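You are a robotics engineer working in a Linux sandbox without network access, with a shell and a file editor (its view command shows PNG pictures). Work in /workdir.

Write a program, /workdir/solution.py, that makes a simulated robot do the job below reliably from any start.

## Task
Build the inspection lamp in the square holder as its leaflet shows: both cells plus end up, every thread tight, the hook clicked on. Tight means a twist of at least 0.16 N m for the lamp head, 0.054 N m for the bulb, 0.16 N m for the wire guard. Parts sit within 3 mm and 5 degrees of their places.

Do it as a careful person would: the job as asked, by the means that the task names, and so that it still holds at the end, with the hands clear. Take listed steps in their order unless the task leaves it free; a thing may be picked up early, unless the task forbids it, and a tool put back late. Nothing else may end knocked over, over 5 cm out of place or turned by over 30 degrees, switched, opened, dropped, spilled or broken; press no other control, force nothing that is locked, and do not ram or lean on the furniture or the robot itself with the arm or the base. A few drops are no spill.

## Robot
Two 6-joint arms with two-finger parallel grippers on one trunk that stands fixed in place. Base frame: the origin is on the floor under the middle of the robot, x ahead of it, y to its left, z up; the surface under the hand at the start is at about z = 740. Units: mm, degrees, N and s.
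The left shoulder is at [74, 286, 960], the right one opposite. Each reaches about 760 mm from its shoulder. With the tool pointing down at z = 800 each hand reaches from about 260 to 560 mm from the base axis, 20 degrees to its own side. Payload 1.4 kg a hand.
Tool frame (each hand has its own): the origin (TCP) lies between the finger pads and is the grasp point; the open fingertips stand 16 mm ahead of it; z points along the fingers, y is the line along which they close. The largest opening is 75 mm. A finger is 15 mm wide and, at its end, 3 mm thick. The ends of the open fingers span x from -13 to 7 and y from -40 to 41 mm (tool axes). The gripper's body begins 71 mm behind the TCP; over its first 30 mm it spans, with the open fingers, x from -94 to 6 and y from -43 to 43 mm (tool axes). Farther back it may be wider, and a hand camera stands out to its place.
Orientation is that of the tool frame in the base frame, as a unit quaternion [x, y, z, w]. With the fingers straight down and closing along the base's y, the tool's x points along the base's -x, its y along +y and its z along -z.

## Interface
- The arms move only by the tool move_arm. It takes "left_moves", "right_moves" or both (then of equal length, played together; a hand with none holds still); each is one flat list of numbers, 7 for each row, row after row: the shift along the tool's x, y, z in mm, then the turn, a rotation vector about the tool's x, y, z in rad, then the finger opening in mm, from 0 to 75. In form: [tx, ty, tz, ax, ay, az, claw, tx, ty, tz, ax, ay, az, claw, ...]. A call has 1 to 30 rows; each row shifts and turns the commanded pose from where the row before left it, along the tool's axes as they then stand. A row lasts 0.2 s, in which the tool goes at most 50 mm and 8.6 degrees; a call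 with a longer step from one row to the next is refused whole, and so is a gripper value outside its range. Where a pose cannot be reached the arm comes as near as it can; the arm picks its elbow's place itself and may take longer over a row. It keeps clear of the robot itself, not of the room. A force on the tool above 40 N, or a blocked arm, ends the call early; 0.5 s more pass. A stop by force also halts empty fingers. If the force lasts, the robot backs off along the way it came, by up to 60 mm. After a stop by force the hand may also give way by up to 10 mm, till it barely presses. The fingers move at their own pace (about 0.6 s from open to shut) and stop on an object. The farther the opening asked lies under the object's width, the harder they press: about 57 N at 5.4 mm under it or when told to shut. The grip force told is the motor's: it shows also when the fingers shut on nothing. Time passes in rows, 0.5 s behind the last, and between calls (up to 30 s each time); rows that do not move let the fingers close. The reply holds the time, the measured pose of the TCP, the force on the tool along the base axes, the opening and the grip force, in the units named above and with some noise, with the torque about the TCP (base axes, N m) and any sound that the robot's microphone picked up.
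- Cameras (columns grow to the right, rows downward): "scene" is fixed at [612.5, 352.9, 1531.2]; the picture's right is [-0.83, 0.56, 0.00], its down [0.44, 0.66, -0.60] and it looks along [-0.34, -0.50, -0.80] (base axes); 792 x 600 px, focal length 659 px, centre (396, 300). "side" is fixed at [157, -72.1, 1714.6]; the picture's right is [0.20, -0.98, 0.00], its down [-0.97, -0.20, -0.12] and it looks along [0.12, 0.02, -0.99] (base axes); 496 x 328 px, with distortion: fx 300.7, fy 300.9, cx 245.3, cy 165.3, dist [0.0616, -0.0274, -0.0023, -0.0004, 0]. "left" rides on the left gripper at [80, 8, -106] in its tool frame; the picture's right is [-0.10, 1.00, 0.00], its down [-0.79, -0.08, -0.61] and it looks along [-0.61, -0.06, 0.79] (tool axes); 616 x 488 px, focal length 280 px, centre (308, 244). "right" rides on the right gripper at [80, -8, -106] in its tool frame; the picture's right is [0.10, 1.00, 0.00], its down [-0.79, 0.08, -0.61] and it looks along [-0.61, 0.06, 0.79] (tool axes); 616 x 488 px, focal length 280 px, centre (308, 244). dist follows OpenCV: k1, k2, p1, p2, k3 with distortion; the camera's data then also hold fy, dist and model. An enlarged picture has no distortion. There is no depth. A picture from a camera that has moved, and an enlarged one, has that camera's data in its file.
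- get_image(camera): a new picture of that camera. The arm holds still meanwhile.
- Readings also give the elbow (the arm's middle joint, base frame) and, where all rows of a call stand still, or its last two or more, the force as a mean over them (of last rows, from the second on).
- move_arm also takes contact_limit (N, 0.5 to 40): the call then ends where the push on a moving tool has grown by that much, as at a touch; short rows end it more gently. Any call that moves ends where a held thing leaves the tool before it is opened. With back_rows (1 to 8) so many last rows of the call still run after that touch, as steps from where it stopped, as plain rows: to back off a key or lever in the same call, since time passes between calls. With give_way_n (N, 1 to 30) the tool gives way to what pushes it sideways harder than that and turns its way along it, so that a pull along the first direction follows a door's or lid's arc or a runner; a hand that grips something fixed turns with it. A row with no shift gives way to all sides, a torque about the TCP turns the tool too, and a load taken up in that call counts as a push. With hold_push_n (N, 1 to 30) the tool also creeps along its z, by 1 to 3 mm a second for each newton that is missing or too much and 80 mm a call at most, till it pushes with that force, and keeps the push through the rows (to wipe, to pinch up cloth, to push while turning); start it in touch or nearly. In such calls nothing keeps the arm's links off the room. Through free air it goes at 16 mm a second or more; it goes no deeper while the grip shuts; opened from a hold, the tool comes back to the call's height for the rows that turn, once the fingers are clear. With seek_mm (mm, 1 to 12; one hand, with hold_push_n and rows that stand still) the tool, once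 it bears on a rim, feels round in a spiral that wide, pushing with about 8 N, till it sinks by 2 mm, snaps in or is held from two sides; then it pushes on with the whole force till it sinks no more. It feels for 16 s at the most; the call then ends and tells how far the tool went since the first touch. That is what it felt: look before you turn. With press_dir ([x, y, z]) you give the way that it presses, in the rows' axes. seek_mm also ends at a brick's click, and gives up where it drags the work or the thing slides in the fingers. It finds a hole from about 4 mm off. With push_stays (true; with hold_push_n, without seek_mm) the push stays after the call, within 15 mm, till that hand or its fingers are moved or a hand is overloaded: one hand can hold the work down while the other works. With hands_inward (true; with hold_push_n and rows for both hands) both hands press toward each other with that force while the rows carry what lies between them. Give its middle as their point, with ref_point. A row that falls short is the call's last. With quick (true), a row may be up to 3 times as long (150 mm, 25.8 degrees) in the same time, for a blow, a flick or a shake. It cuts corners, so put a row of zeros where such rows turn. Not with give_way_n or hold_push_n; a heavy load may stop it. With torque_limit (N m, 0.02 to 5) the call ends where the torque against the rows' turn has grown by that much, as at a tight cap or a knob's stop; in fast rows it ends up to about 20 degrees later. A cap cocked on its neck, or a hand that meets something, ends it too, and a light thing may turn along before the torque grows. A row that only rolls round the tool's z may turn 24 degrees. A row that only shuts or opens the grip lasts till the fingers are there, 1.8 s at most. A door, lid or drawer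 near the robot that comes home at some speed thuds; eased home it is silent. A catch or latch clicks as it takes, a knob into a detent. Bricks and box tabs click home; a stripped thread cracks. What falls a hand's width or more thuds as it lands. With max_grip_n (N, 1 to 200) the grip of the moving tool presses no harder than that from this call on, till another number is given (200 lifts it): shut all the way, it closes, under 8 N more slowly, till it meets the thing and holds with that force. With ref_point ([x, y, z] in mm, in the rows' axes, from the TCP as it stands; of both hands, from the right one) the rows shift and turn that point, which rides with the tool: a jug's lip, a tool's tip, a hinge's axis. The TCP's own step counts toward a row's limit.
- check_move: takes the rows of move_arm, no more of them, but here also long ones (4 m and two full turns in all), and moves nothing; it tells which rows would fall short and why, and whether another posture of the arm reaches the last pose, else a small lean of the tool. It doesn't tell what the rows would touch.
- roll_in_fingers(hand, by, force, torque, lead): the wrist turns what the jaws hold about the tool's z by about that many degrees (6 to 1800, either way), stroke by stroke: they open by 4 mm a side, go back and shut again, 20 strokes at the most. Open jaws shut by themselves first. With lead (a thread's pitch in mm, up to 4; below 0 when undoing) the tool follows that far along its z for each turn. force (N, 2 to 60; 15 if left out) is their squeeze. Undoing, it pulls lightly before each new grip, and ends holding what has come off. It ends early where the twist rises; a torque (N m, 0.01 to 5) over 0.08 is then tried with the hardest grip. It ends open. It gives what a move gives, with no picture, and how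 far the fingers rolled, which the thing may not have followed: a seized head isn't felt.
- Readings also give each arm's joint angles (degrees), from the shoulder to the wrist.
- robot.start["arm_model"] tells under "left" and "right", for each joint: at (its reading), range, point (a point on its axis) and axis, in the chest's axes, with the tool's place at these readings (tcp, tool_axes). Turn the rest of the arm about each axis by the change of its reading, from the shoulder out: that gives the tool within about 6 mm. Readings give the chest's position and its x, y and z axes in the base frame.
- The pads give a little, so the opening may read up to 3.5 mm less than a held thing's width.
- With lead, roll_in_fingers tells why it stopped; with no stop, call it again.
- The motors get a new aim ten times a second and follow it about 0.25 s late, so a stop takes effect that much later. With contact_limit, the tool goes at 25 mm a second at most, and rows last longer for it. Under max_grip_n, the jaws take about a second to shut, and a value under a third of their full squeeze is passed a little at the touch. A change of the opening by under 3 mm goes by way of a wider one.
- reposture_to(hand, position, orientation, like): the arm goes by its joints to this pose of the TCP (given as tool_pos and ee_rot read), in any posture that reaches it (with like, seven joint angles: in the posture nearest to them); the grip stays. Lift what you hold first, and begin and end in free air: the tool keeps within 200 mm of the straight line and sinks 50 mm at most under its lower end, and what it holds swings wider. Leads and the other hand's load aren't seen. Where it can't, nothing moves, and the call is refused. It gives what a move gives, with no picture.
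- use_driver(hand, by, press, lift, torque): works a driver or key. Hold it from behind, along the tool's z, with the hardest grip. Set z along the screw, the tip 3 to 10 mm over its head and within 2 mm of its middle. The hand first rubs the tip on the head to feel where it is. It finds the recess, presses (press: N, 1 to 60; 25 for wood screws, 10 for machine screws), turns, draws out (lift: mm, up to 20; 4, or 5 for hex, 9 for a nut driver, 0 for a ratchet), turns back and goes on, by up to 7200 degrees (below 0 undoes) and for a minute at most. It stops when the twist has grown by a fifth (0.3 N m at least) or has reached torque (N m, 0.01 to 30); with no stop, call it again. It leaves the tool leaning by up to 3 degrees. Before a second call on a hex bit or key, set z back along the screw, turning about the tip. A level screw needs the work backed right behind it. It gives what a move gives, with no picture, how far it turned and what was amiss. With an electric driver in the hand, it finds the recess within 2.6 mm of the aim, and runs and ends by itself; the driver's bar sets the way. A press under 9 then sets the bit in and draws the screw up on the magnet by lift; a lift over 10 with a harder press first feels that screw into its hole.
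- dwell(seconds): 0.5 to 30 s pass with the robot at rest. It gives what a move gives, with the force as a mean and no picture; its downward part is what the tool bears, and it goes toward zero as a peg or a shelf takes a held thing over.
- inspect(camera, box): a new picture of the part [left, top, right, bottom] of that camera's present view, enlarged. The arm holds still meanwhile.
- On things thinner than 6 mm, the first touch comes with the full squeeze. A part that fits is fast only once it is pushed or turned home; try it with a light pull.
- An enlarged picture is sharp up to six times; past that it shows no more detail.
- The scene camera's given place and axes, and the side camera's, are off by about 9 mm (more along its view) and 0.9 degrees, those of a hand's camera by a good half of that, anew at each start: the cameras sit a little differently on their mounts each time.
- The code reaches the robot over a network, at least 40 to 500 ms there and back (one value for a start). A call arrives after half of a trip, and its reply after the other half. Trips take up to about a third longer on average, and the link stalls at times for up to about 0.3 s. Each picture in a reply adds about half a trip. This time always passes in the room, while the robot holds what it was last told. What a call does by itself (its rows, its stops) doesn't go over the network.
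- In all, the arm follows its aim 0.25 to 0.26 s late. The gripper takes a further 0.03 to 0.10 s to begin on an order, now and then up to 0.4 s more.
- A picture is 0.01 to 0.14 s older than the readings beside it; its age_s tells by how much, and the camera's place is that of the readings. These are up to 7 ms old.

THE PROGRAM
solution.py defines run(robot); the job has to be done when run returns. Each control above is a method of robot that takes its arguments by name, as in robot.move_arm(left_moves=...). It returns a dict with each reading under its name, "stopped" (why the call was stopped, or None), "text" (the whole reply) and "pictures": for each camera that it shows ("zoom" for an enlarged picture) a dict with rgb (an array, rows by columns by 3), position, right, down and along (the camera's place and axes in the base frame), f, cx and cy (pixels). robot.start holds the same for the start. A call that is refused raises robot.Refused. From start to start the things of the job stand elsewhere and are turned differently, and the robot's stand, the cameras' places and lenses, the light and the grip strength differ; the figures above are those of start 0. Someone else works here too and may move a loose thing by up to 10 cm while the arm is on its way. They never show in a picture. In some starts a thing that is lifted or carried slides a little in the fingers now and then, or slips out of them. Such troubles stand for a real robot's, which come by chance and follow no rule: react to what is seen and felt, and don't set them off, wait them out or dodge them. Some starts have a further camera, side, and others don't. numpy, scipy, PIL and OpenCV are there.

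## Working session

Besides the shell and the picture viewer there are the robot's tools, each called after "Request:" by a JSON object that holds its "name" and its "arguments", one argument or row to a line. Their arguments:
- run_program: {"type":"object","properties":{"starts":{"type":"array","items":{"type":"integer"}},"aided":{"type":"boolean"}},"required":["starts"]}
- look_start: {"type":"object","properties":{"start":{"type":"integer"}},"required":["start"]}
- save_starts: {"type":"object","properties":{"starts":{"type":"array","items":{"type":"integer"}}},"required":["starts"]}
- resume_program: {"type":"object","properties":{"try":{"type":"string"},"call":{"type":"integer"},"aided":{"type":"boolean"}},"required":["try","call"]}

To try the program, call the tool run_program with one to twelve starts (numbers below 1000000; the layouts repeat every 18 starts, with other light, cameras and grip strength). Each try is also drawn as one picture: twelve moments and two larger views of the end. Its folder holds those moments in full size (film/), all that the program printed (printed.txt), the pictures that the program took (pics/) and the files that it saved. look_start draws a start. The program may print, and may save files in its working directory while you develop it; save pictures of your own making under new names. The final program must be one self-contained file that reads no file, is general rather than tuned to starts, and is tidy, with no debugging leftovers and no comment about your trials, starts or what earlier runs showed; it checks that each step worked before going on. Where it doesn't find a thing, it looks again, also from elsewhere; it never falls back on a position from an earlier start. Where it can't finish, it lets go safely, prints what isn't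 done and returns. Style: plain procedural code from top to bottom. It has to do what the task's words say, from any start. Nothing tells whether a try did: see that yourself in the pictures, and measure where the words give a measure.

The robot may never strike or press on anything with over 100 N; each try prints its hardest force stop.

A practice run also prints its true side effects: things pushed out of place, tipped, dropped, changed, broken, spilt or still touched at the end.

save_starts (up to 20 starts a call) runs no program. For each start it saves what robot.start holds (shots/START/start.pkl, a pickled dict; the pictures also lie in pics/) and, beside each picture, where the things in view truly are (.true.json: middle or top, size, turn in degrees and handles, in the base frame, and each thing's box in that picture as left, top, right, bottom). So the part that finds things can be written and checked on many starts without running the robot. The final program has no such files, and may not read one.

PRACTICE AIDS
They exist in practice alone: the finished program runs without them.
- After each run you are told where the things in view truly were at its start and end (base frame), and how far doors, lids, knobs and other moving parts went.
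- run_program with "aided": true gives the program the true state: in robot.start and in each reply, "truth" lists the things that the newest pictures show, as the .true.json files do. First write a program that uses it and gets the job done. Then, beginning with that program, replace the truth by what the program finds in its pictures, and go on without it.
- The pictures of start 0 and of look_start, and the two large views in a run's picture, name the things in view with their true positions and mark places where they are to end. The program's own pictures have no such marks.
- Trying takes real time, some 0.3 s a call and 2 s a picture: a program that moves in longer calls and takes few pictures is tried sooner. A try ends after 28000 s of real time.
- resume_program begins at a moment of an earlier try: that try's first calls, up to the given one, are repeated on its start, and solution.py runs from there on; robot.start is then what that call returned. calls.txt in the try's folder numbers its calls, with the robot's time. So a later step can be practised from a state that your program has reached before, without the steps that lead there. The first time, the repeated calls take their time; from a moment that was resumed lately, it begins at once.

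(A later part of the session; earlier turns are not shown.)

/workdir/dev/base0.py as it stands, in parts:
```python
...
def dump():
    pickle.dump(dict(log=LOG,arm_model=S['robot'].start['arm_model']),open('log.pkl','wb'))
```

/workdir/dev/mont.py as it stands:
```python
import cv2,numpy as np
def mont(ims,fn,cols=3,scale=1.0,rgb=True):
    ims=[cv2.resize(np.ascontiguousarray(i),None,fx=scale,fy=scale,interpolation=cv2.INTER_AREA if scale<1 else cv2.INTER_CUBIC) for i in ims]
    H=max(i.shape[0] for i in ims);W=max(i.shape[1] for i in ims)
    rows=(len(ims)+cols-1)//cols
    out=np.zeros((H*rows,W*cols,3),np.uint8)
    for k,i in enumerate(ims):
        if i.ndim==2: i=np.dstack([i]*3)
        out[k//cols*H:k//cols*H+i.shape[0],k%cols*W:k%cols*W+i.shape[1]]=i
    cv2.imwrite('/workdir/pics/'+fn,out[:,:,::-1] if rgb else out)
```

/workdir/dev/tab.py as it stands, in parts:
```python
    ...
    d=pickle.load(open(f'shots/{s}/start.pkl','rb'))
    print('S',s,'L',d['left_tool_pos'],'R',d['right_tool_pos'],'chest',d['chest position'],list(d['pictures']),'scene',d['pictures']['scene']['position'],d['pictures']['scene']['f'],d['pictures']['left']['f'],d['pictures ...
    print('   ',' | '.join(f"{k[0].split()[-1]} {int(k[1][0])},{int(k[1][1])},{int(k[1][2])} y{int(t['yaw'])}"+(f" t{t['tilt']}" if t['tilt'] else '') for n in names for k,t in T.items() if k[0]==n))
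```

View /workdir/pics/a.png

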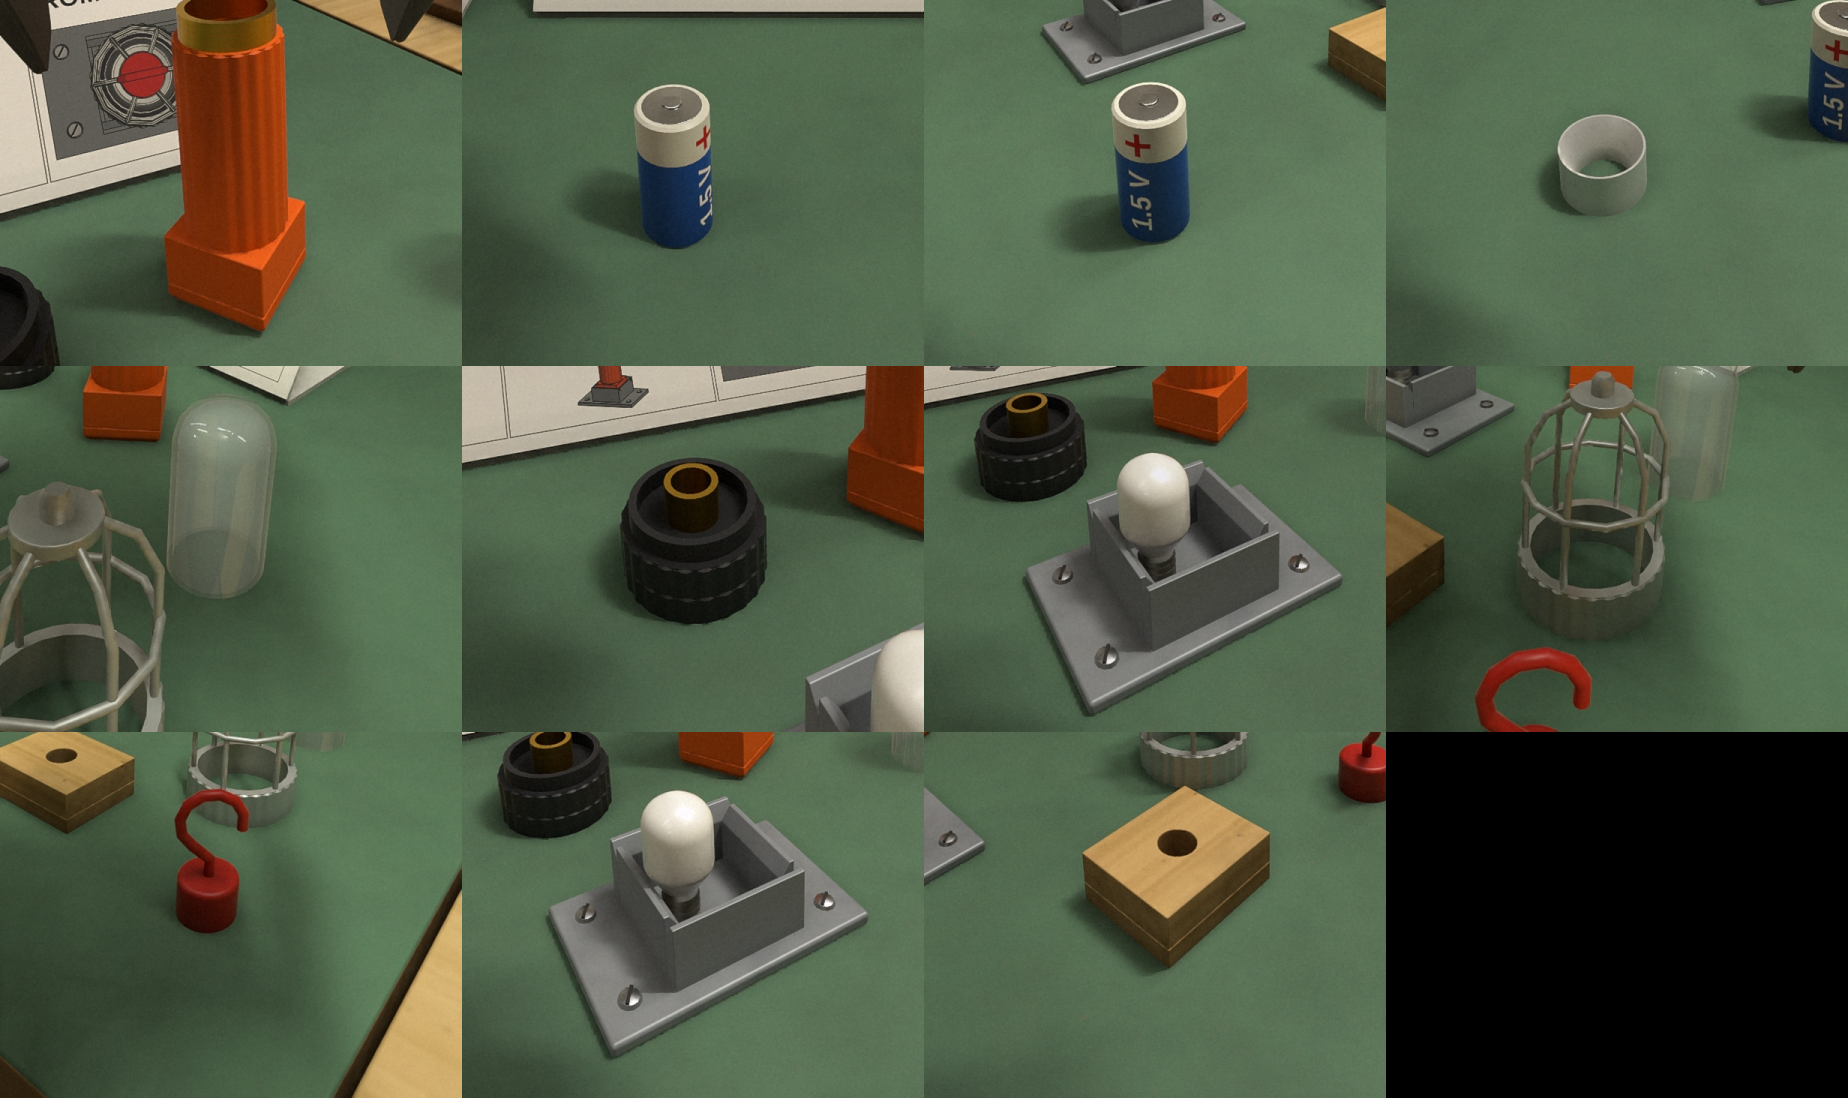

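View /workdir/pics/b.png

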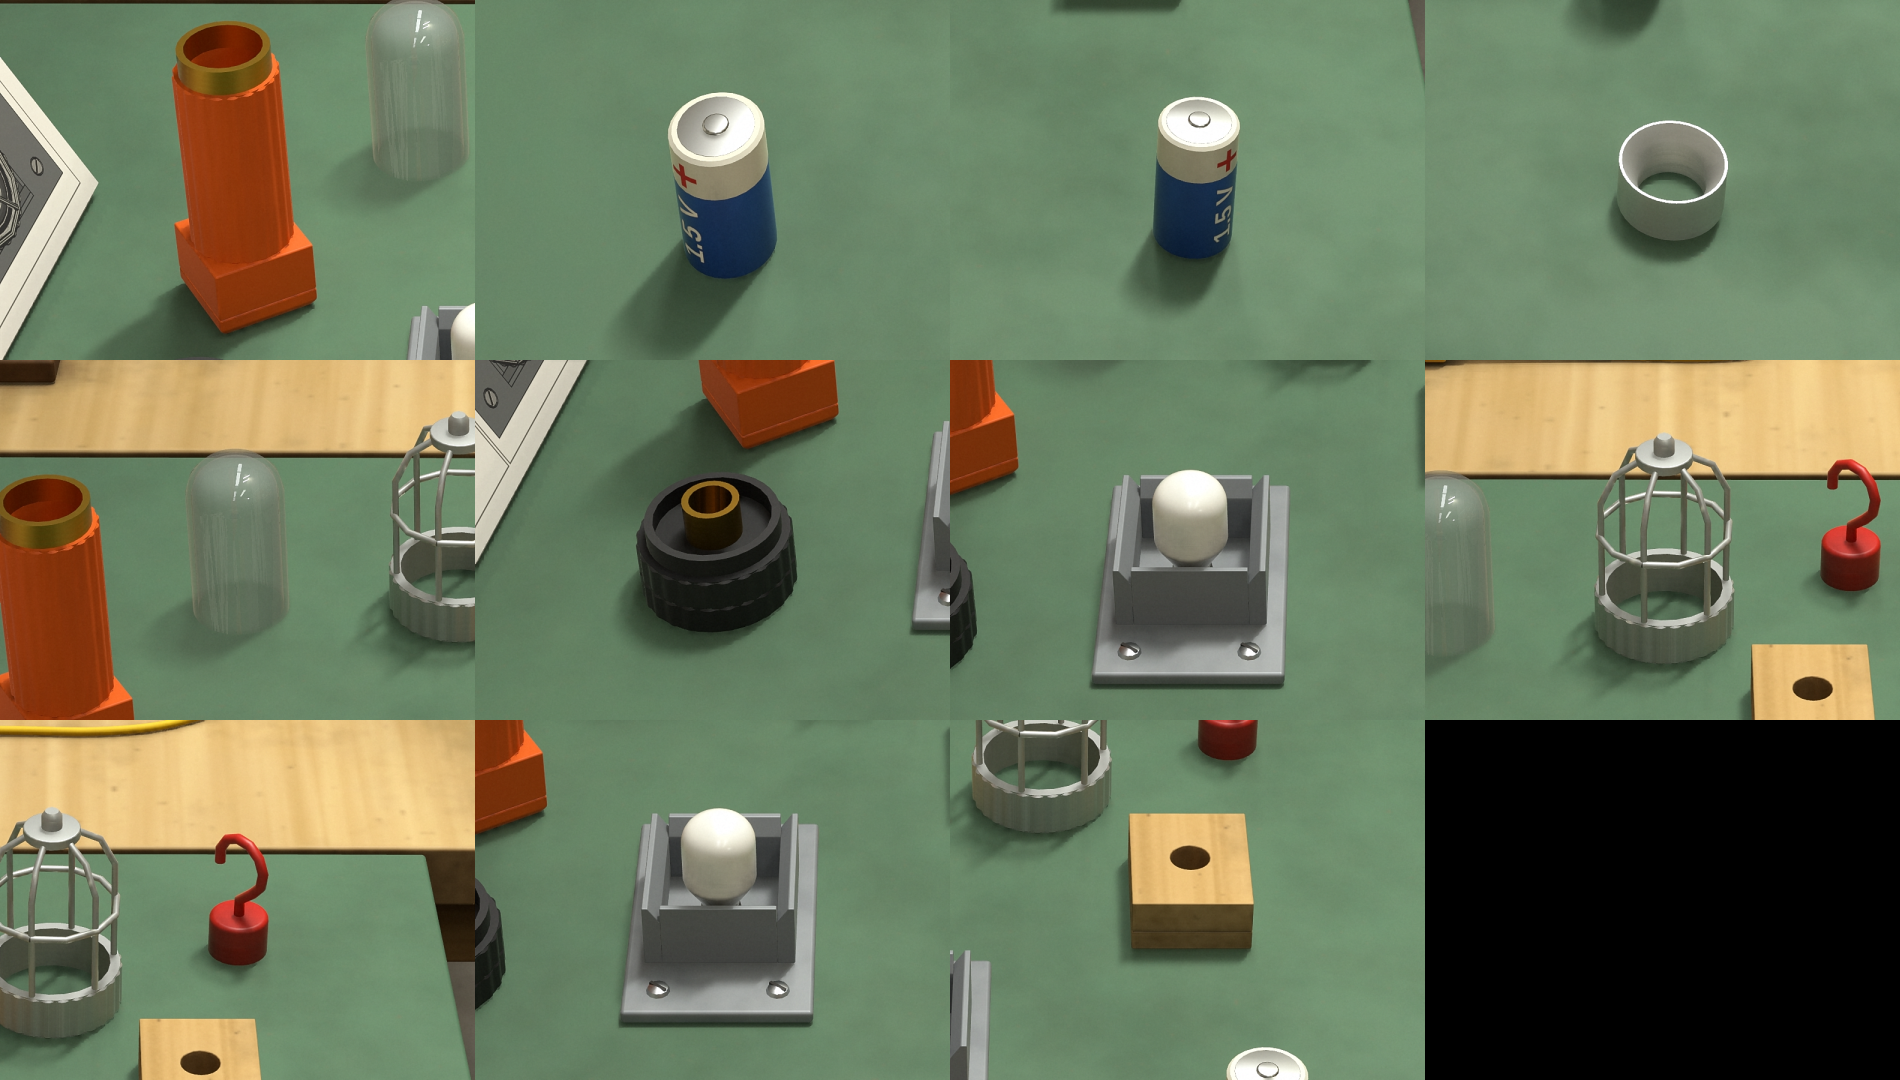

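```bash
cd /workdir/dev; cat > vis.py <<'E'
import numpy as np, cv2
from scipy.spatial.transform import Rotation as Rot

def unit(v):
    return v / np.linalg.norm(v, axis=-1, keepdims=True)

def frame(p=(0, 0, 0), R=None):
    T = np.eye(4)
    T[:3, 3] = p
    if R is not None:
        T[:3, :3] = R
    return T

def spin(deg):
    return Rot.from_euler('z', deg, degrees=True).as_matrix()

def carry(T, P):
    return np.asarray(P, float) @ T[:3, :3].T + T[:3, 3]

def inv(T):
    return frame(-T[:3, :3].T @ T[:3, 3], T[:3, :3].T)

def turned(profile, rings=(), clear=False):
    """A solid of revolution; its (r, z) section runs anticlockwise."""
    pts = np.array(profile, float)
    section = np.zeros((1300, 400), np.uint8)
    if not clear:
        cv2.fillPoly(section, [np.round(pts * 10 + (0, 30)).astype(np.int32)], 1)
        section = cv2.erode(section, np.ones((5, 5), np.uint8))
    return dict(kind='turned', profile=pts, rings=list(rings), section=section)

def block(x0, x1, y0, y1, z0, z1, edges=True):
    c = np.array([(x, y, z) for x in (x0, x1) for y in (y0, y1) for z in (z0, z1)], float)
    pairs = [(i, i | b) for i in range(8) for b in (1, 2, 4) if not i & b]
    return hull(c, [(c[i], c[j]) for i, j in pairs] if edges else [])

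def hull(corners, lines=()):
    from scipy.spatial import ConvexHull
    planes = np.unique(ConvexHull(corners).equations.round(4), axis=0)
    return dict(kind='hull', planes=planes, lines=list(lines), corners=np.array(corners, float))

def wire(path, radius):
    return dict(kind='wire', path=np.array(path, float), radius=radius)

def along(a, b, step):
    a, b = np.asarray(a, float), np.asarray(b, float)
    n = max(1, int(round(np.linalg.norm(b - a) / step)))
    return a + np.outer((np.arange(n) + .5) / n, b - a), np.tile(unit(b - a), (n, 1))

def edges_of(solid, eye, step):
    out = []
    if solid['kind'] == 'hull':
        out = [along(a, b, step) for a, b in solid['lines']]
    elif solid['kind'] == 'wire':
        for a, b in zip(solid['path'], solid['path'][1:]):
            side = unit(np.cross(b - a, eye - a)) * solid['radius']
            out += [along(a + side, b + side, step), along(a - side, b - side, step)]
    else:
        prof = solid['profile']
        rho, az = np.hypot(*eye[:2]), np.arctan2(eye[1], eye[0])
        d = unit(np.roll(prof, -1, 0) - prof)
        normal = np.c_[d[:, 1], -d[:, 0]]
        circles = [(r, z, None) for r, z in solid['rings']]
        for i, (r, z) in enumerate(prof):
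            r1, z1 = prof[(i + 1) % len(prof)]
            nr, nz = normal[i]
            if nr > 1e-6 and r + r1 > 0:
                c = (r - nz / nr * (eye[2] - z)) / rho
                for b in (np.arccos(c) * np.array([1, -1]) + az if abs(c) < 1 else ()):
                    u = np.array([np.cos(b), np.sin(b)])
                    out.append(along([*u * r, z], [*u * r1, z1], step))
            if r > 0:
                circles.append((r, z, None if d[i] @ d[i - 1] < .5 else normal[[i - 1, i]]))
        for r, z, faces in circles:
            n = max(12, int(2 * np.pi * r / step))
            b = (np.arange(n) + .5) * 2 * np.pi / n
            if faces is not None:
                front = [nr * (rho * np.cos(b) - r) + nz * (eye[2] - z) > 0 for nr, nz in faces]
                b = b[front[0] != front[1]]
            b = b + az
            out.append((np.c_[r * np.cos(b), r * np.sin(b), b * 0 + z], np.c_[-np.sin(b), np.cos(b), b * 0]))
    return out

def inside(solid, P):
    if solid['kind'] == 'hull':
        return (P @ solid['planes'][:, :3].T + solid['planes'][:, 3]).max(-1) < -.25
    if solid['kind'] == 'turned':
        i = np.clip(P[..., 2] * 10 + 30.5, 0, 1299).astype(int)
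        j = np.clip(np.hypot(P[..., 0], P[..., 1]) * 10 + .5, 0, 399).astype(int)
        return solid['section'][i, j] > 0
    return np.zeros(P.shape[:-1], bool)

RAY = np.r_[np.arange(.7, 30, .7), np.arange(30, 130, 2.5)]

def outline(shape, T, eye, step, others=()):
    """Visible edge points and their tangents in the shape's own frame."""
    local = carry(inv(T), eye)
    parts = [(e, k) for k, s in enumerate(shape) for e in edges_of(s, local, step)]
    P, D = (np.vstack([e[i] for e, _ in parts]) for i in (0, 1))
    ids = np.concatenate([np.full(len(e[0]), n) for n, (e, _) in enumerate(parts)])
    rays = P[:, None] + unit(local - P)[:, None] * RAY[:, None]
    seen = np.ones(len(P), bool)
    for solids, U in [(shape, T), *others]:
        Q = carry(inv(U) @ T, rays)
        for s in solids:
            seen[seen] = ~inside(s, Q[seen]).any(1)
    return P[seen], D[seen], ids[seen]

def view_of(pic):
    rgb = pic['rgb'].astype(np.float32)
    return dict(pose=frame(pic['position'], np.c_[pic['right'], pic['down'], pic['along']]), rgb=pic['rgb'],
                f=pic['f'], c=np.array([pic['cx'], pic['cy']]) - .5, img=cv2.GaussianBlur(np.sqrt(rgb + 8), (0, 0), .7))

def project(view, P):
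    Q = carry(inv(view['pose']), P)
    return Q[..., :2] / np.maximum(Q[..., 2:], 1) * view['f'] + view['c']

def sample(img, uv):
    return cv2.remap(img, uv[..., 0].astype(np.float32), uv[..., 1].astype(np.float32), cv2.INTER_LINEAR, borderMode=cv2.BORDER_REPLICATE)

def slopes(view, uv, n, reach):
    """Edge strength across each outline point, at whole-pixel offsets up to reach."""
    s = np.arange(-reach - 1, reach + 2)
    t = np.c_[-n[:, 1], n[:, 0]]
    line = sum(sample(view['img'], (uv + k * t)[:, None] + n[:, None] * s[:, None]) for k in (-1.5, 0, 1.5)) / 3
    return np.linalg.norm(line[:, 2:] - line[:, :-2], axis=2)

def in_picture(view, P, D):
    uv = project(view, P)
    t = unit(project(view, P + D * .1) - uv + 1e-9)
    h, w = view['img'].shape[:2]
    ok = (uv > 3).all(1) & (uv < (w - 4, h - 4)).all(1) & (carry(inv(view['pose']), P)[:, 2] > 20)
    return uv, np.c_[t[:, 1], -t[:, 0]], ok

def nearest_edges(view, uv, n, width):
    reach = int(2 * width + 2)
    g = slopes(view, uv, n, reach)
    s = np.arange(-reach + 1, reach)
    peak = (g[:, 1:-1] >= g[:, :-2]) & (g[:, 1:-1] > g[:, 2:])
    score = peak * np.tanh(g[:, 1:-1] / 1.5) * np.exp(-.5 * (s / width) ** 2)
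    k, i = score.argmax(1), np.arange(len(g))
    a, b, c = g[i, k], g[i, k + 1], g[i, k + 2]
    shift = s[k] + np.clip(.5 * (a - c) / np.minimum(a - 2 * b + c, -1e-6), -.5, .5)
    return shift, np.clip((b - .25) / .8, 0, 1) * (score[i, k] > 0)

def draw(view, shape, T, others=(), col=(255, 0, 255), im=None, k=1):
    im = cv2.resize(view['rgb'], None, fx=k, fy=k, interpolation=cv2.INTER_CUBIC) if im is None else im
    mm = np.linalg.norm(T[:3, 3] - view['pose'][:3, 3]) / view['f']
    P, D, _ = outline(shape, T, view['pose'][:3, 3], 4 * mm / k, others)
    for u, v in (project(view, carry(T, P)) + .5) * k - .5:
        if 0 <= u < im.shape[1] - 1 and 0 <= v < im.shape[0] - 1: im[int(round(v)), int(round(u))] = col
    return im
E
cat > shapes0.py <<'E'
from vis import *
def arc(r0,z0,a,b,t0,t1,n):
    return [(r0+a*np.cos(t),z0+b*np.sin(t)) for t in np.radians(np.linspace(t0,t1,n))]
PAR=dict(
 handle=dict(b=19,bh=20,r=17.6,z1=101,rb=16,ri=13.6,h=109),
 cell=dict(r=13.1,h=48.5,c=.8,zw=34,rn=3.3,hn=50,rt=10.6),
 head=dict(r=25.7,z1=21,r2=23,r3=19.6,z2=27,zf=21,rs=9,ri=7,h=36),
 reflector=dict(r=16,ri=15.2,rb=10,h=16,zb=1),
 bulb=dict(rt=4,zt=2.5,rs=6.8,z1=15,z2=22,z3=28,r=12.5,z4=40,h=51),
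 globe=dict(r=19,z=49,h=68),
 guard=dict(r=28.2,ri=23.5,h=16,rc=10.5,z1=76,z2=79,rs=4,z3=87),
 hook=dict(r=12,h=18,c=1.),
 holder=dict(px=33,py=46,ph=5,ox=24,oy=24,ix=19.5,h1=27,h2=27),
 stand=dict(x=22,y=28,h=20,r=7.5))
def make(n,p):
    g=type('o',(),p)
    if n=='handle': return [block(-g.b,g.b,-g.b,g.b,0,g.bh),turned([(g.ri,g.bh),(g.r,g.bh),(g.r,g.z1),(g.rb,g.z1),(g.rb,g.h),(g.ri,g.h)])]
    if n=='cell': return [turned([(0,0),(g.r-g.c,0),(g.r,g.c),(g.r,g.h-g.c),(g.r-g.c,g.h),(0,g.h)],[(g.r,g.zw),(g.rt,g.h)])]
    if n=='head': return [turned([(0,0),(g.r,0),(g.r,g.z1),(g.r2,g.z1),(g.r2,g.z2),(g.r3,g.z2),(g.r3,g.zf),(g.rs,g.zf),(g.rs,g.h),(g.ri,g.h),(g.ri,g.zf),(0,g.zf)])]
    if n=='reflector': return [turned([(g.rb,0),(g.r,0),(g.r,g.h),(g.ri,g.h),(g.rb,g.zb)])]
    if n=='bulb': return [turned([(0,0),(g.rt,0),(g.rs,g.zt),(g.rs,g.z1),(g.rs+1,g.z2),(g.r,g.z3)]+arc(0,g.z4,g.r,g.h-g.z4,0,90,9),[(g.rs,g.z1)])]
    if n=='globe': return [turned([(0,0),(g.r,0)]+arc(0,g.z,g.r,g.h-g.z,0,90,10))]
    if n=='guard': return [turned([(g.ri,0),(g.r,0),(g.r,g.h),(g.ri,g.h)]),turned([(0,g.z1),(g.rc,g.z1),(g.rc,g.z2),(g.rs,g.z2),(g.rs,g.z3-1),(g.rs-1,g.z3),(0,g.z3)])]
    if n=='hook': return [turned([(0,0),(g.r-g.c,0),(g.r,g.c),(g.r,g.h-g.c),(g.r-g.c,g.h),(0,g.h)])]
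    if n=='holder': return [block(-g.px,g.px,-g.py,g.py,0,g.ph),block(-g.ox,g.ox,-g.oy,g.oy,g.ph,g.h1)]
    if n=='stand': return [block(-g.x,g.x,-g.y,g.y,0,g.h),turned([(g.r,g.h-.2),(g.r+.01,g.h-.2),(g.r+.01,g.h),(g.r,g.h)],clear=True)]
KEY={'lamp handle':'handle','dry cell':'cell','lamp head':'head','reflector':'reflector','bulb':'bulb','lamp globe':'globe','wire guard':'guard','swivel hook':'hook'}
def truth_items(tr):
    out={}
    for t in tr:
        if t['name'] in KEY: out[(KEY[t['name']],tuple(t['centre'][:2]))]=frame([*t['centre'][:2],t['foot_top_z'][0]],spin(t['yaw']))
    return [(k[0],T) for k,T in out.items()]
def fit_camera(view,items,widths=(8,5,3,2,1.5,1,1),search=30,sig=(10,2)):
    """items: (shape,T); moves view['pose']"""
    P0=view['pose'].copy()
    def pts():
        o=[]
        eye=view['pose'][:3,3]
        for i,(s,T) in enumerate(items):
            mm=np.linalg.norm(T[:3,3]-eye)/view['f']
            P,D,_=outline(s,T,eye,2.5*mm,view.get('occ',[])+[x for j,x in enumerate(items) if j!=i and np.linalg.norm(x[1][:3,3]-T[:3,3])<130])
            o.append((carry(T,P),D@T[:3,:3].T))
        P=np.vstack([a for a,b in o]);D=np.vstack([b for a,b in o])
        uv,n,ok=in_picture(view,P,D);return P[ok],D[ok]
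    P,D=pts()
    if len(P)<30: return 0,0
    if search:
        gx=cv2.Sobel(view['img'],cv2.CV_32F,1,0)/4;gy=cv2.Sobel(view['img'],cv2.CV_32F,0,1)/4
        best=(-1,)
        for roll in (-4,-2,0,2,4) if sig[1]>1.5 else (0,):
            v=dict(view,pose=view['pose']@frame(R=spin(roll)))
            uv,n,ok=in_picture(v,P,D)
            acc=0
            for b in range(6):
                a=b*np.pi/6;m=np.abs(n@[np.cos(a),np.sin(a)])>np.cos(np.pi/12)
                G=cv2.GaussianBlur(np.tanh(np.linalg.norm(gx*np.cos(a)+gy*np.sin(a),axis=2)/2),(0,0),1.5);G=G-cv2.GaussianBlur(G,(0,0),6)
                G=np.pad(G,search)
                for u,w in np.round(uv[m&ok]).astype(int): acc=acc+G[w:w+2*search+1,u:u+2*search+1]
            k=np.unravel_index(np.argmax(acc),acc.shape)
            if acc[k]>best[0]: best=(acc[k],v['pose'],np.array(k[::-1])-search,uv[ok].mean(0))
        _,pose,d,c=best
        a=unit(np.r_[c-view['c'],view['f']]);b=unit(np.r_[c+d-view['c'],view['f']])
        view['pose']=pose@frame(R=Rot.from_rotvec(np.cross(b,a)).as_matrix())
    for w in widths:
        if w in(widths[0],3,1.5): P,D=pts()
        uv,n,ok=in_picture(view,P,D)
        sh,wt=nearest_edges(view,uv,n,w);wt=wt*ok
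        J=[]
        for k in range(6):
            d=np.zeros(6);d[k]=1e-2
            v=dict(view,pose=view['pose']@frame(d[:3],Rot.from_rotvec(d[3:],degrees=True).as_matrix()))
            J.append(((project(v,P)-uv)*n).sum(1)/1e-2)
        J=np.array(J).T;x=np.zeros(6)
        E=inv(P0)@view['pose'];e=np.r_[E[:3,3],Rot.from_matrix(E[:3,:3]).as_rotvec(degrees=True)]
        Pr=np.diag(np.r_[[sig[0]**-2.]*3,[sig[1]**-2.]*3])*w*w*10
        for it in range(5):
            r=sh-J@x;W=wt/(1+(r/(.5*w))**2)
            x=np.linalg.solve(J.T@(J*W[:,None])+Pr,J.T@(W*sh)-Pr@e)
        view['pose']=view['pose']@frame(x[:3],Rot.from_rotvec(x[3:],degrees=True).as_matrix())
    return np.mean((np.abs(r)<.7)*wt),len(P)
E
cat > t1.py <<'E'
from shapes0 import *
from mont import mont
import pickle
np.set_printoptions(precision=2,suppress=True,linewidth=200)
L=pickle.load(open('../runs/005_start8/log.pkl','rb'))['log']
SH={n:make(n,p) for n,p in PAR.items()}
items=truth_items(L[0]['truth'])
v=view_of(L[0]['pic']);P0=v['pose'].copy()
print(fit_camera(v,[(SH[n],T) for n,T in items],sig=(9,1)))
print((inv(P0)@v['pose'])[:3,3])
items+=[('holder',frame([515,100,740])),('stand',frame([412,10,740]))]
ims=[]
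for l in L[1:12]:
    z=view_of(l['pic']);z['pose']=v['pose'];im=None
    for n,T in items: im=draw(z,SH[n],T,im=im)
    ims.append(im[:,130:660])
mont([ims[i] for i in (0,1,3,4,5,7,8,9)],'a.png',4,0.9)
E
python3 t1.py
```

```text
(np.float32(0.48621237), 1170)
[-5.77 -3.33  3.27]
```

View /workdir/pics/a.png

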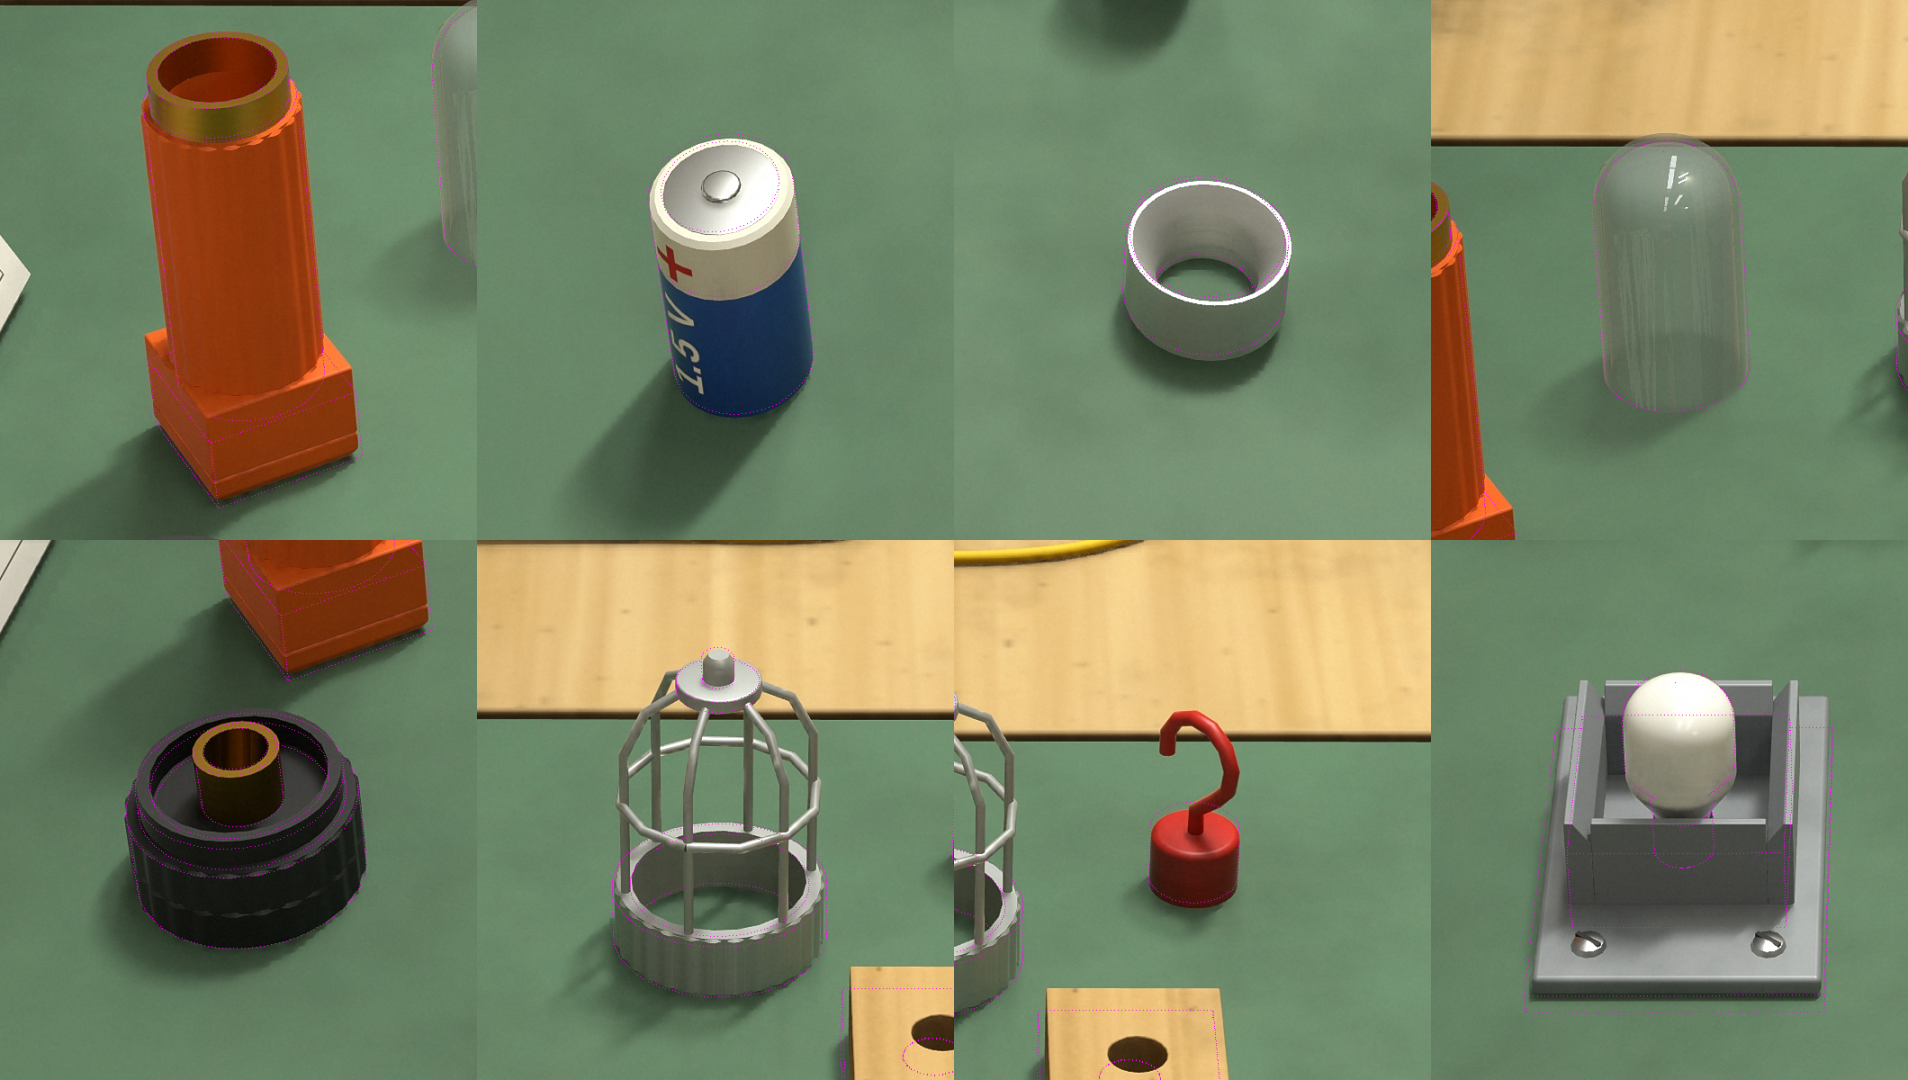

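```bash
cd /workdir/dev; python3 -c "
import pickle;from mont import *
L=pickle.load(open('../runs/005_start16/log.pkl','rb'))['log']
g=lambda t:[l for l in L if l['tag']==t][0]['pic']['rgb']
mont([g('hand holder')[::-1,::-1],g('holder')[60:548,90:706],g('hand bulb')[::-1,::-1],g('bulb')[60:548,90:706],g('hand wire guard')[::-1,::-1],g('hand swivel hook')[::-1,::-1]],'a.png',3,1)
"
```

```text
(no output)
```

View /workdir/pics/a.png

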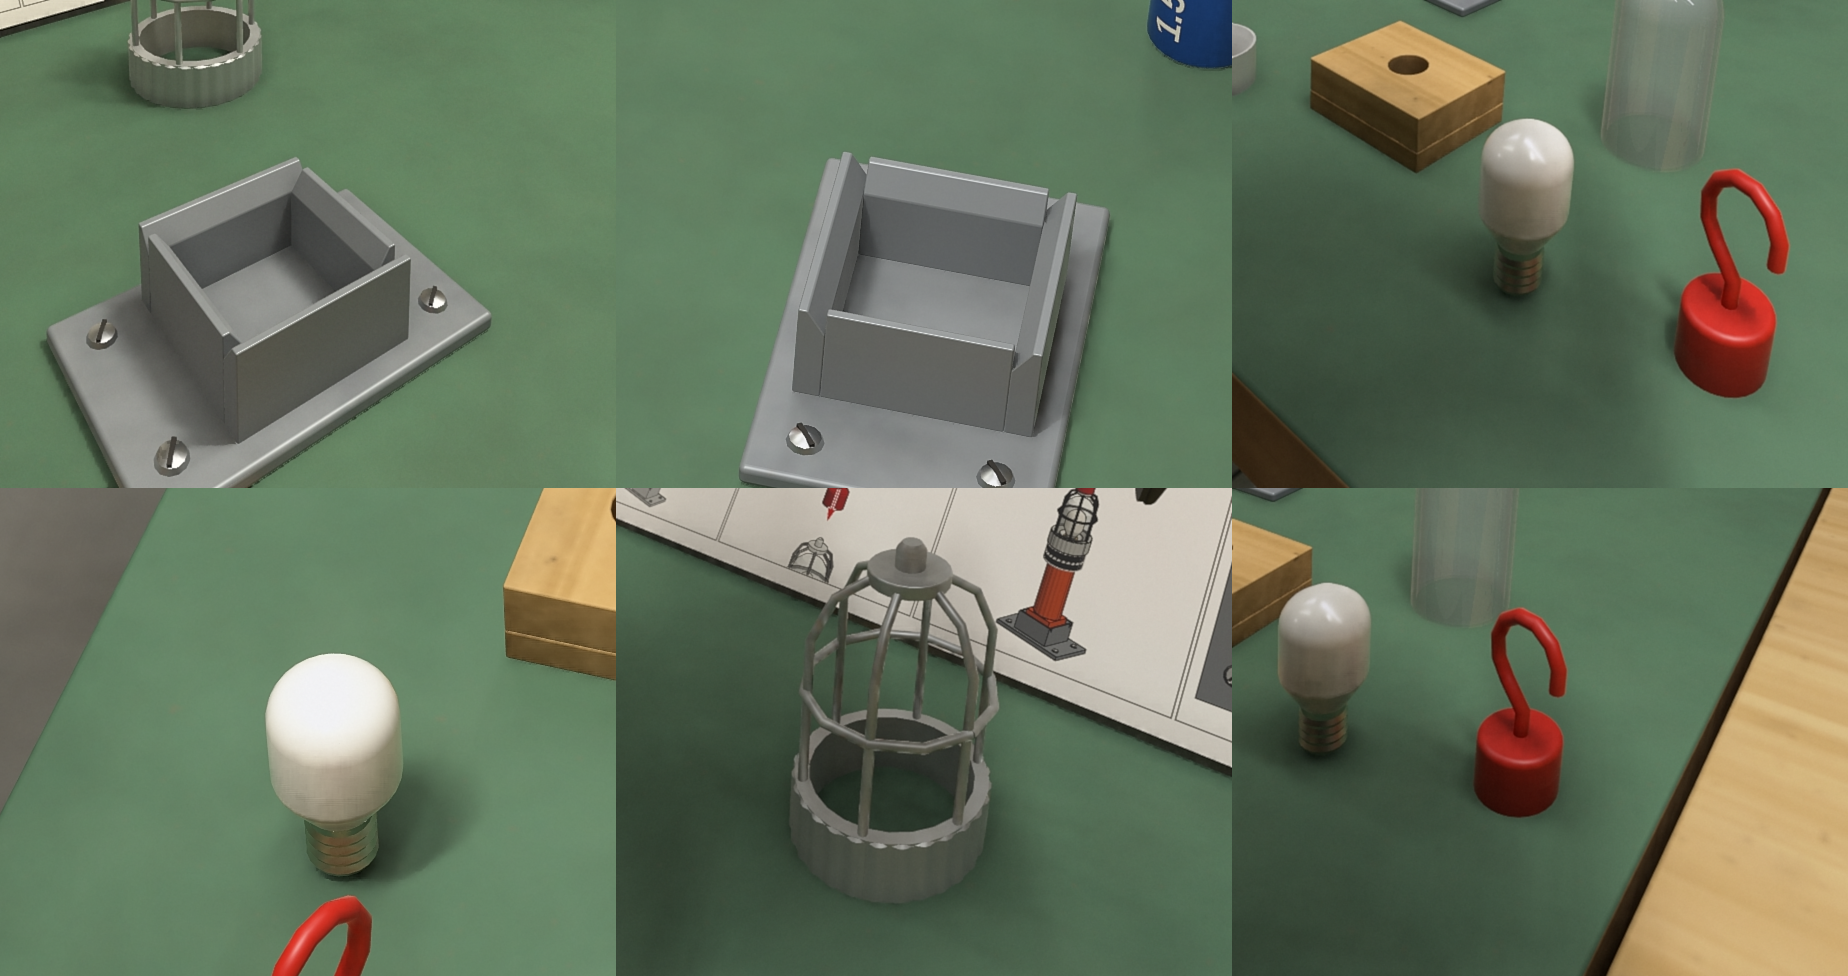

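```bash
cd /workdir/dev; cat > shapes1.py <<'E'
from shapes0 import *
import shapes0
PAR.update(
 handle=dict(b=19,bh=24,r=18.3,z1=101,rb=16,ri=13.6,h=109,z0=1.),
 bulb=dict(rt=4,zt=2.5,rs=6.8,z1=15,rn=7.2,z2=17,r3=11.3,z3=22.5,z35=26,r=12.5,z4=40,h=51),
 guard=dict(r=28.2,ri=23.5,h=16,rc=10.5,z1=76,z2=79,rs=4,z3=86.5,rw=25.5,w=1.3,za=52,rb=22.5,zb=65,rd=15,zd=74,zr=48,rr=25.5),
 hook=dict(r=12,h=17,c=1.,w=2,z1=24,zc=41,xc=3,R=12),
 holder=dict(px=32,py=46,ph=5,ox=24.5,ix=19.5,hc=20,h=28,t=1),
 stand=dict(x=22,y=28,h=22,r=7.5))
def make(n,p):
    g=type('o',(),p)
    if n=='handle': return [block(-g.b,g.b,-g.b,g.b,g.z0,g.bh),turned([(g.ri,g.bh),(g.r,g.bh),(g.r,g.z1),(g.rb,g.z1),(g.rb,g.h),(g.ri,g.h)])]
    if n=='bulb': return [turned([(0,0),(g.rt,0),(g.rs,g.zt),(g.rs,g.z1),(g.rn,g.z2),(g.r3,g.z3),(g.r,g.z35)]+arc(0,g.z4,g.r,g.h-g.z4,0,90,9))]
    if n=='guard':
        s=shapes0.make(n,p)
        for k in range(6): s.append(wire(np.array([(g.rw,0,g.h),(g.rw,0,g.za),(g.rb,0,g.zb),(g.rd,0,g.zd)])@spin(60*k).T,g.w))
        s.append(wire([spin(30*k)@(g.rr,0,g.zr) for k in range(13)],g.w));return s
    if n=='hook':
        return shapes0.make(n,p)+[wire([(0,0,g.h),(0,0,g.z1)]+[(x,0,z) for x,z in arc(g.xc,g.zc,g.R,g.R,220,-10,9)],g.w)]
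    if n=='holder':
        s=[block(-g.px,g.px,-g.py,g.py,0,g.ph)]
        sec=[(g.ix,g.ph),(g.ox,g.ph),(g.ox,g.h),(g.ox-g.t,g.h),(g.ix,g.hc)]
        for k in range(4):
            l=g.ix if k%2 else g.ox
            a,b=[np.array([(x,y,z) for x,z in sec])@spin(90*k).T for y in(-l,l)]
            s.append(hull(np.r_[a,b],list(zip(a,b))+([] if k%2 else [(a[1],a[2]),(b[1],b[2])])))
        return s
    return shapes0.make(n,p)
E
cat > t2.py <<'E'
from shapes1 import *
from mont import mont
import pickle,sys
from scipy.spatial import cKDTree
np.set_printoptions(precision=2,suppress=True,linewidth=200)
SH={n:make(n,p) for n,p in PAR.items()}
obs={n:[] for n in PAR}
for run,hold in(('005_start8',(517,94)),('005_start16',(467,44))):
    L=pickle.load(open(f'../runs/{run}/log.pkl','rb'))['log']
    items=truth_items(L[0]['truth'])
    v=view_of(L[0]['pic'])
    print(fit_camera(v,[(SH[n],T) for n,T in items],sig=(9,1)))
    for n,p in(('holder',hold),('stand',(hold[0]-107,hold[1]-83))):
        w=dict(v);fit_camera(w,[(SH[n],frame([*p,740]))],sig=(.3,1),search=15)
        # intersect with the table
        uv=project(w,np.array([*p,750.]));d=v['pose'][:3,:3]@np.r_[uv-v['c'],v['f']];c=v['pose'][:3,3]
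        q=c+d*(750-c[2])/d[2];print(n,q);items.append((n,frame([*q[:2],740])))
    names=[KEY.get(l['tag'],{'block':'stand'}.get(l['tag'],l['tag'])) for l in L[1:12]]
    for k,n in enumerate(names):
        T=items[k][1];assert items[k][0]==n,(n,items[k][0])
        z=view_of(L[1+k]['pic']);z['pose']=v['pose'].copy()
        oth=[(SH[m],U) for j,(m,U) in enumerate(items) if j!=k and m!='globe']
        z['occ']=oth
        print(n,fit_camera(z,[(SH[n],T)],sig=(1,.1),search=15),end=' ')
        obs[n].append((z,T,'s'))
        f=view_of(L[12+2*k]['pic']);P0=f['pose'].copy()
        q=fit_camera(f,[(SH[m],U) for m,U in items],search=40,sig=(10,4))
        z=view_of(L[13+2*k]['pic']);z['pose']=f['pose'].copy();z['occ']=oth
        q2=fit_camera(z,[(SH[n],T)],sig=(2,.5),search=12)
        E=inv(P0)@f['pose'];print(q,q2,E[:3,3],Rot.from_matrix(E[:3,:3]).as_rotvec(degrees=True))
        if q2[0]>.15: obs[n].append((z,T,'h'))
pickle.dump(obs,open('obs.pkl','wb'))
E
time python3 t2.py | sed 's/np.float32//g'
```

```text
((0.5080251), 1493)
holder [515.23  92.47 750.  ]
stand [409.79   2.78 750.  ]
handle ((0.32175237), 1412) ((0.41529158), 1239) ((0.31489676), 887) [ 0.47 -0.83  1.78] [ 2.38  0.26 -0.59]
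cell ((0.56961423), 637) ((0.4519704), 620) ((0.64710104), 366) [-1.22  0.86  3.99] [ 2.04 -0.53 -1.23]
cell ((0.55413914), 577) ((0.4907655), 1743) ((0.7141801), 362) [2.23 0.   2.16] [ 2.04 -0.22 -0.89]
reflector ((0.77290344), 667) ((0.4449991), 1530) ((0.8015172), 383) [-1.    0.19  3.54] [ 1.9  -0.32 -1.05]
globe ((0.25911424), 428) ((0.4419215), 1887) ((0.729124), 312) [-0.42  4.81 -4.32] [ 5.41 -0.97  0.32]
head ((0.23940374), 1509) ((0.44241735), 965) ((0.30959672), 987) [ 3.44 -1.52  1.53] [ 1.94 -0.34 -0.92]
bulb ((0.64793354), 268) ((0.41781682), 1884) ((0.65411884), 216) [3.96 0.98 2.48] [ 2.39 -0.48 -0.9 ]
guard ((0.23090841), 2758) ((0.44204324), 1979) ((0.3006276), 2059) [-1.68  5.89 -6.75] [ 5.18 -1.39 -0.17]
hook ((0.42080635), 388) ((0.45432788), 1651) ((0.45833617), 293) [-0.73  6.06 -8.01] [ 4.98 -1.31 -0.36]
holder ((0.30107564), 2021) ((0.40840292), 1891) ((0.32334173), 1270) [4.27 0.85 2.48] [ 2.38 -0.38 -0.87]
stand ((0.7486916), 993) ((0.39367467), 1779) ((0.7038991), 693) [7.86 1.33 0.08] [ 2.82 -0.75 -0.81]
((0.48893), 1412)
holder [464.72  38.58 750.  ]
stand [360.4  -51.67 750.  ]
handle ((0.4575825), 1263) ((0.4386717), 1676) ((0.49133807), 904) [-7.89  2.51  4.02] [-2.02  0.73 -4.33]
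cell ((0.54607713), 482) ((0.46938875), 1247) ((0.70025235), 369) [-6.9   5.25  4.18] [-1.2   1.02 -4.43]
cell ((0.55172426), 473) ((0.4652867), 1503) ((0.8085809), 303) [-8.67  1.53  3.83] [-2.17  0.85 -4.28]
reflector ((0.841441), 553) ((0.41525075), 1309) ((0.8159048), 394) [-9.7   3.26  3.28] [-1.89  0.67 -4.53]
globe ((0.40117824), 508) ((0.4629608), 1646) ((0.5700056), 314) [-3.79 -2.23 -0.98] [ 1.27  0.3  -1.37]
head ((0.26276517), 1201) ((0.50130194), 892) ((0.31089407), 979) [-4.59  3.2   4.38] [-1.49  1.13 -4.29]
bulb ((0.6196275), 346) ((0.4578502), 1542) ((0.4529773), 231) [-3.25 -2.17 -1.49] [ 1.25  0.4  -1.71]
guard ((0.20904174), 2992) ((0.49574065), 1237) ((0.3604282), 2064) [-3.88 -2.62 -3.41] [ 1.59  0.03 -1.47]
hook ((0.26716402), 510) ((0.49202237), 1474) ((0.36125618), 314) [-3.22 -2.19 -0.57] [ 1.08  0.37 -1.44]
holder ((0.3099938), 2114) ((0.2420727), 1553) ((0.121405795), 1324) [-4.77 -1.51  2.48] [-1.76 -0.25 -0.72]
stand ((0.5126035), 1076) ((0.41720036), 1682) ((0.6544806), 726) [-5.99 -2.34 -2.09] [ 1.61  0.57 -1.62]
real	0m49.687s
user	0m47.243s
sys	0m2.611s
```

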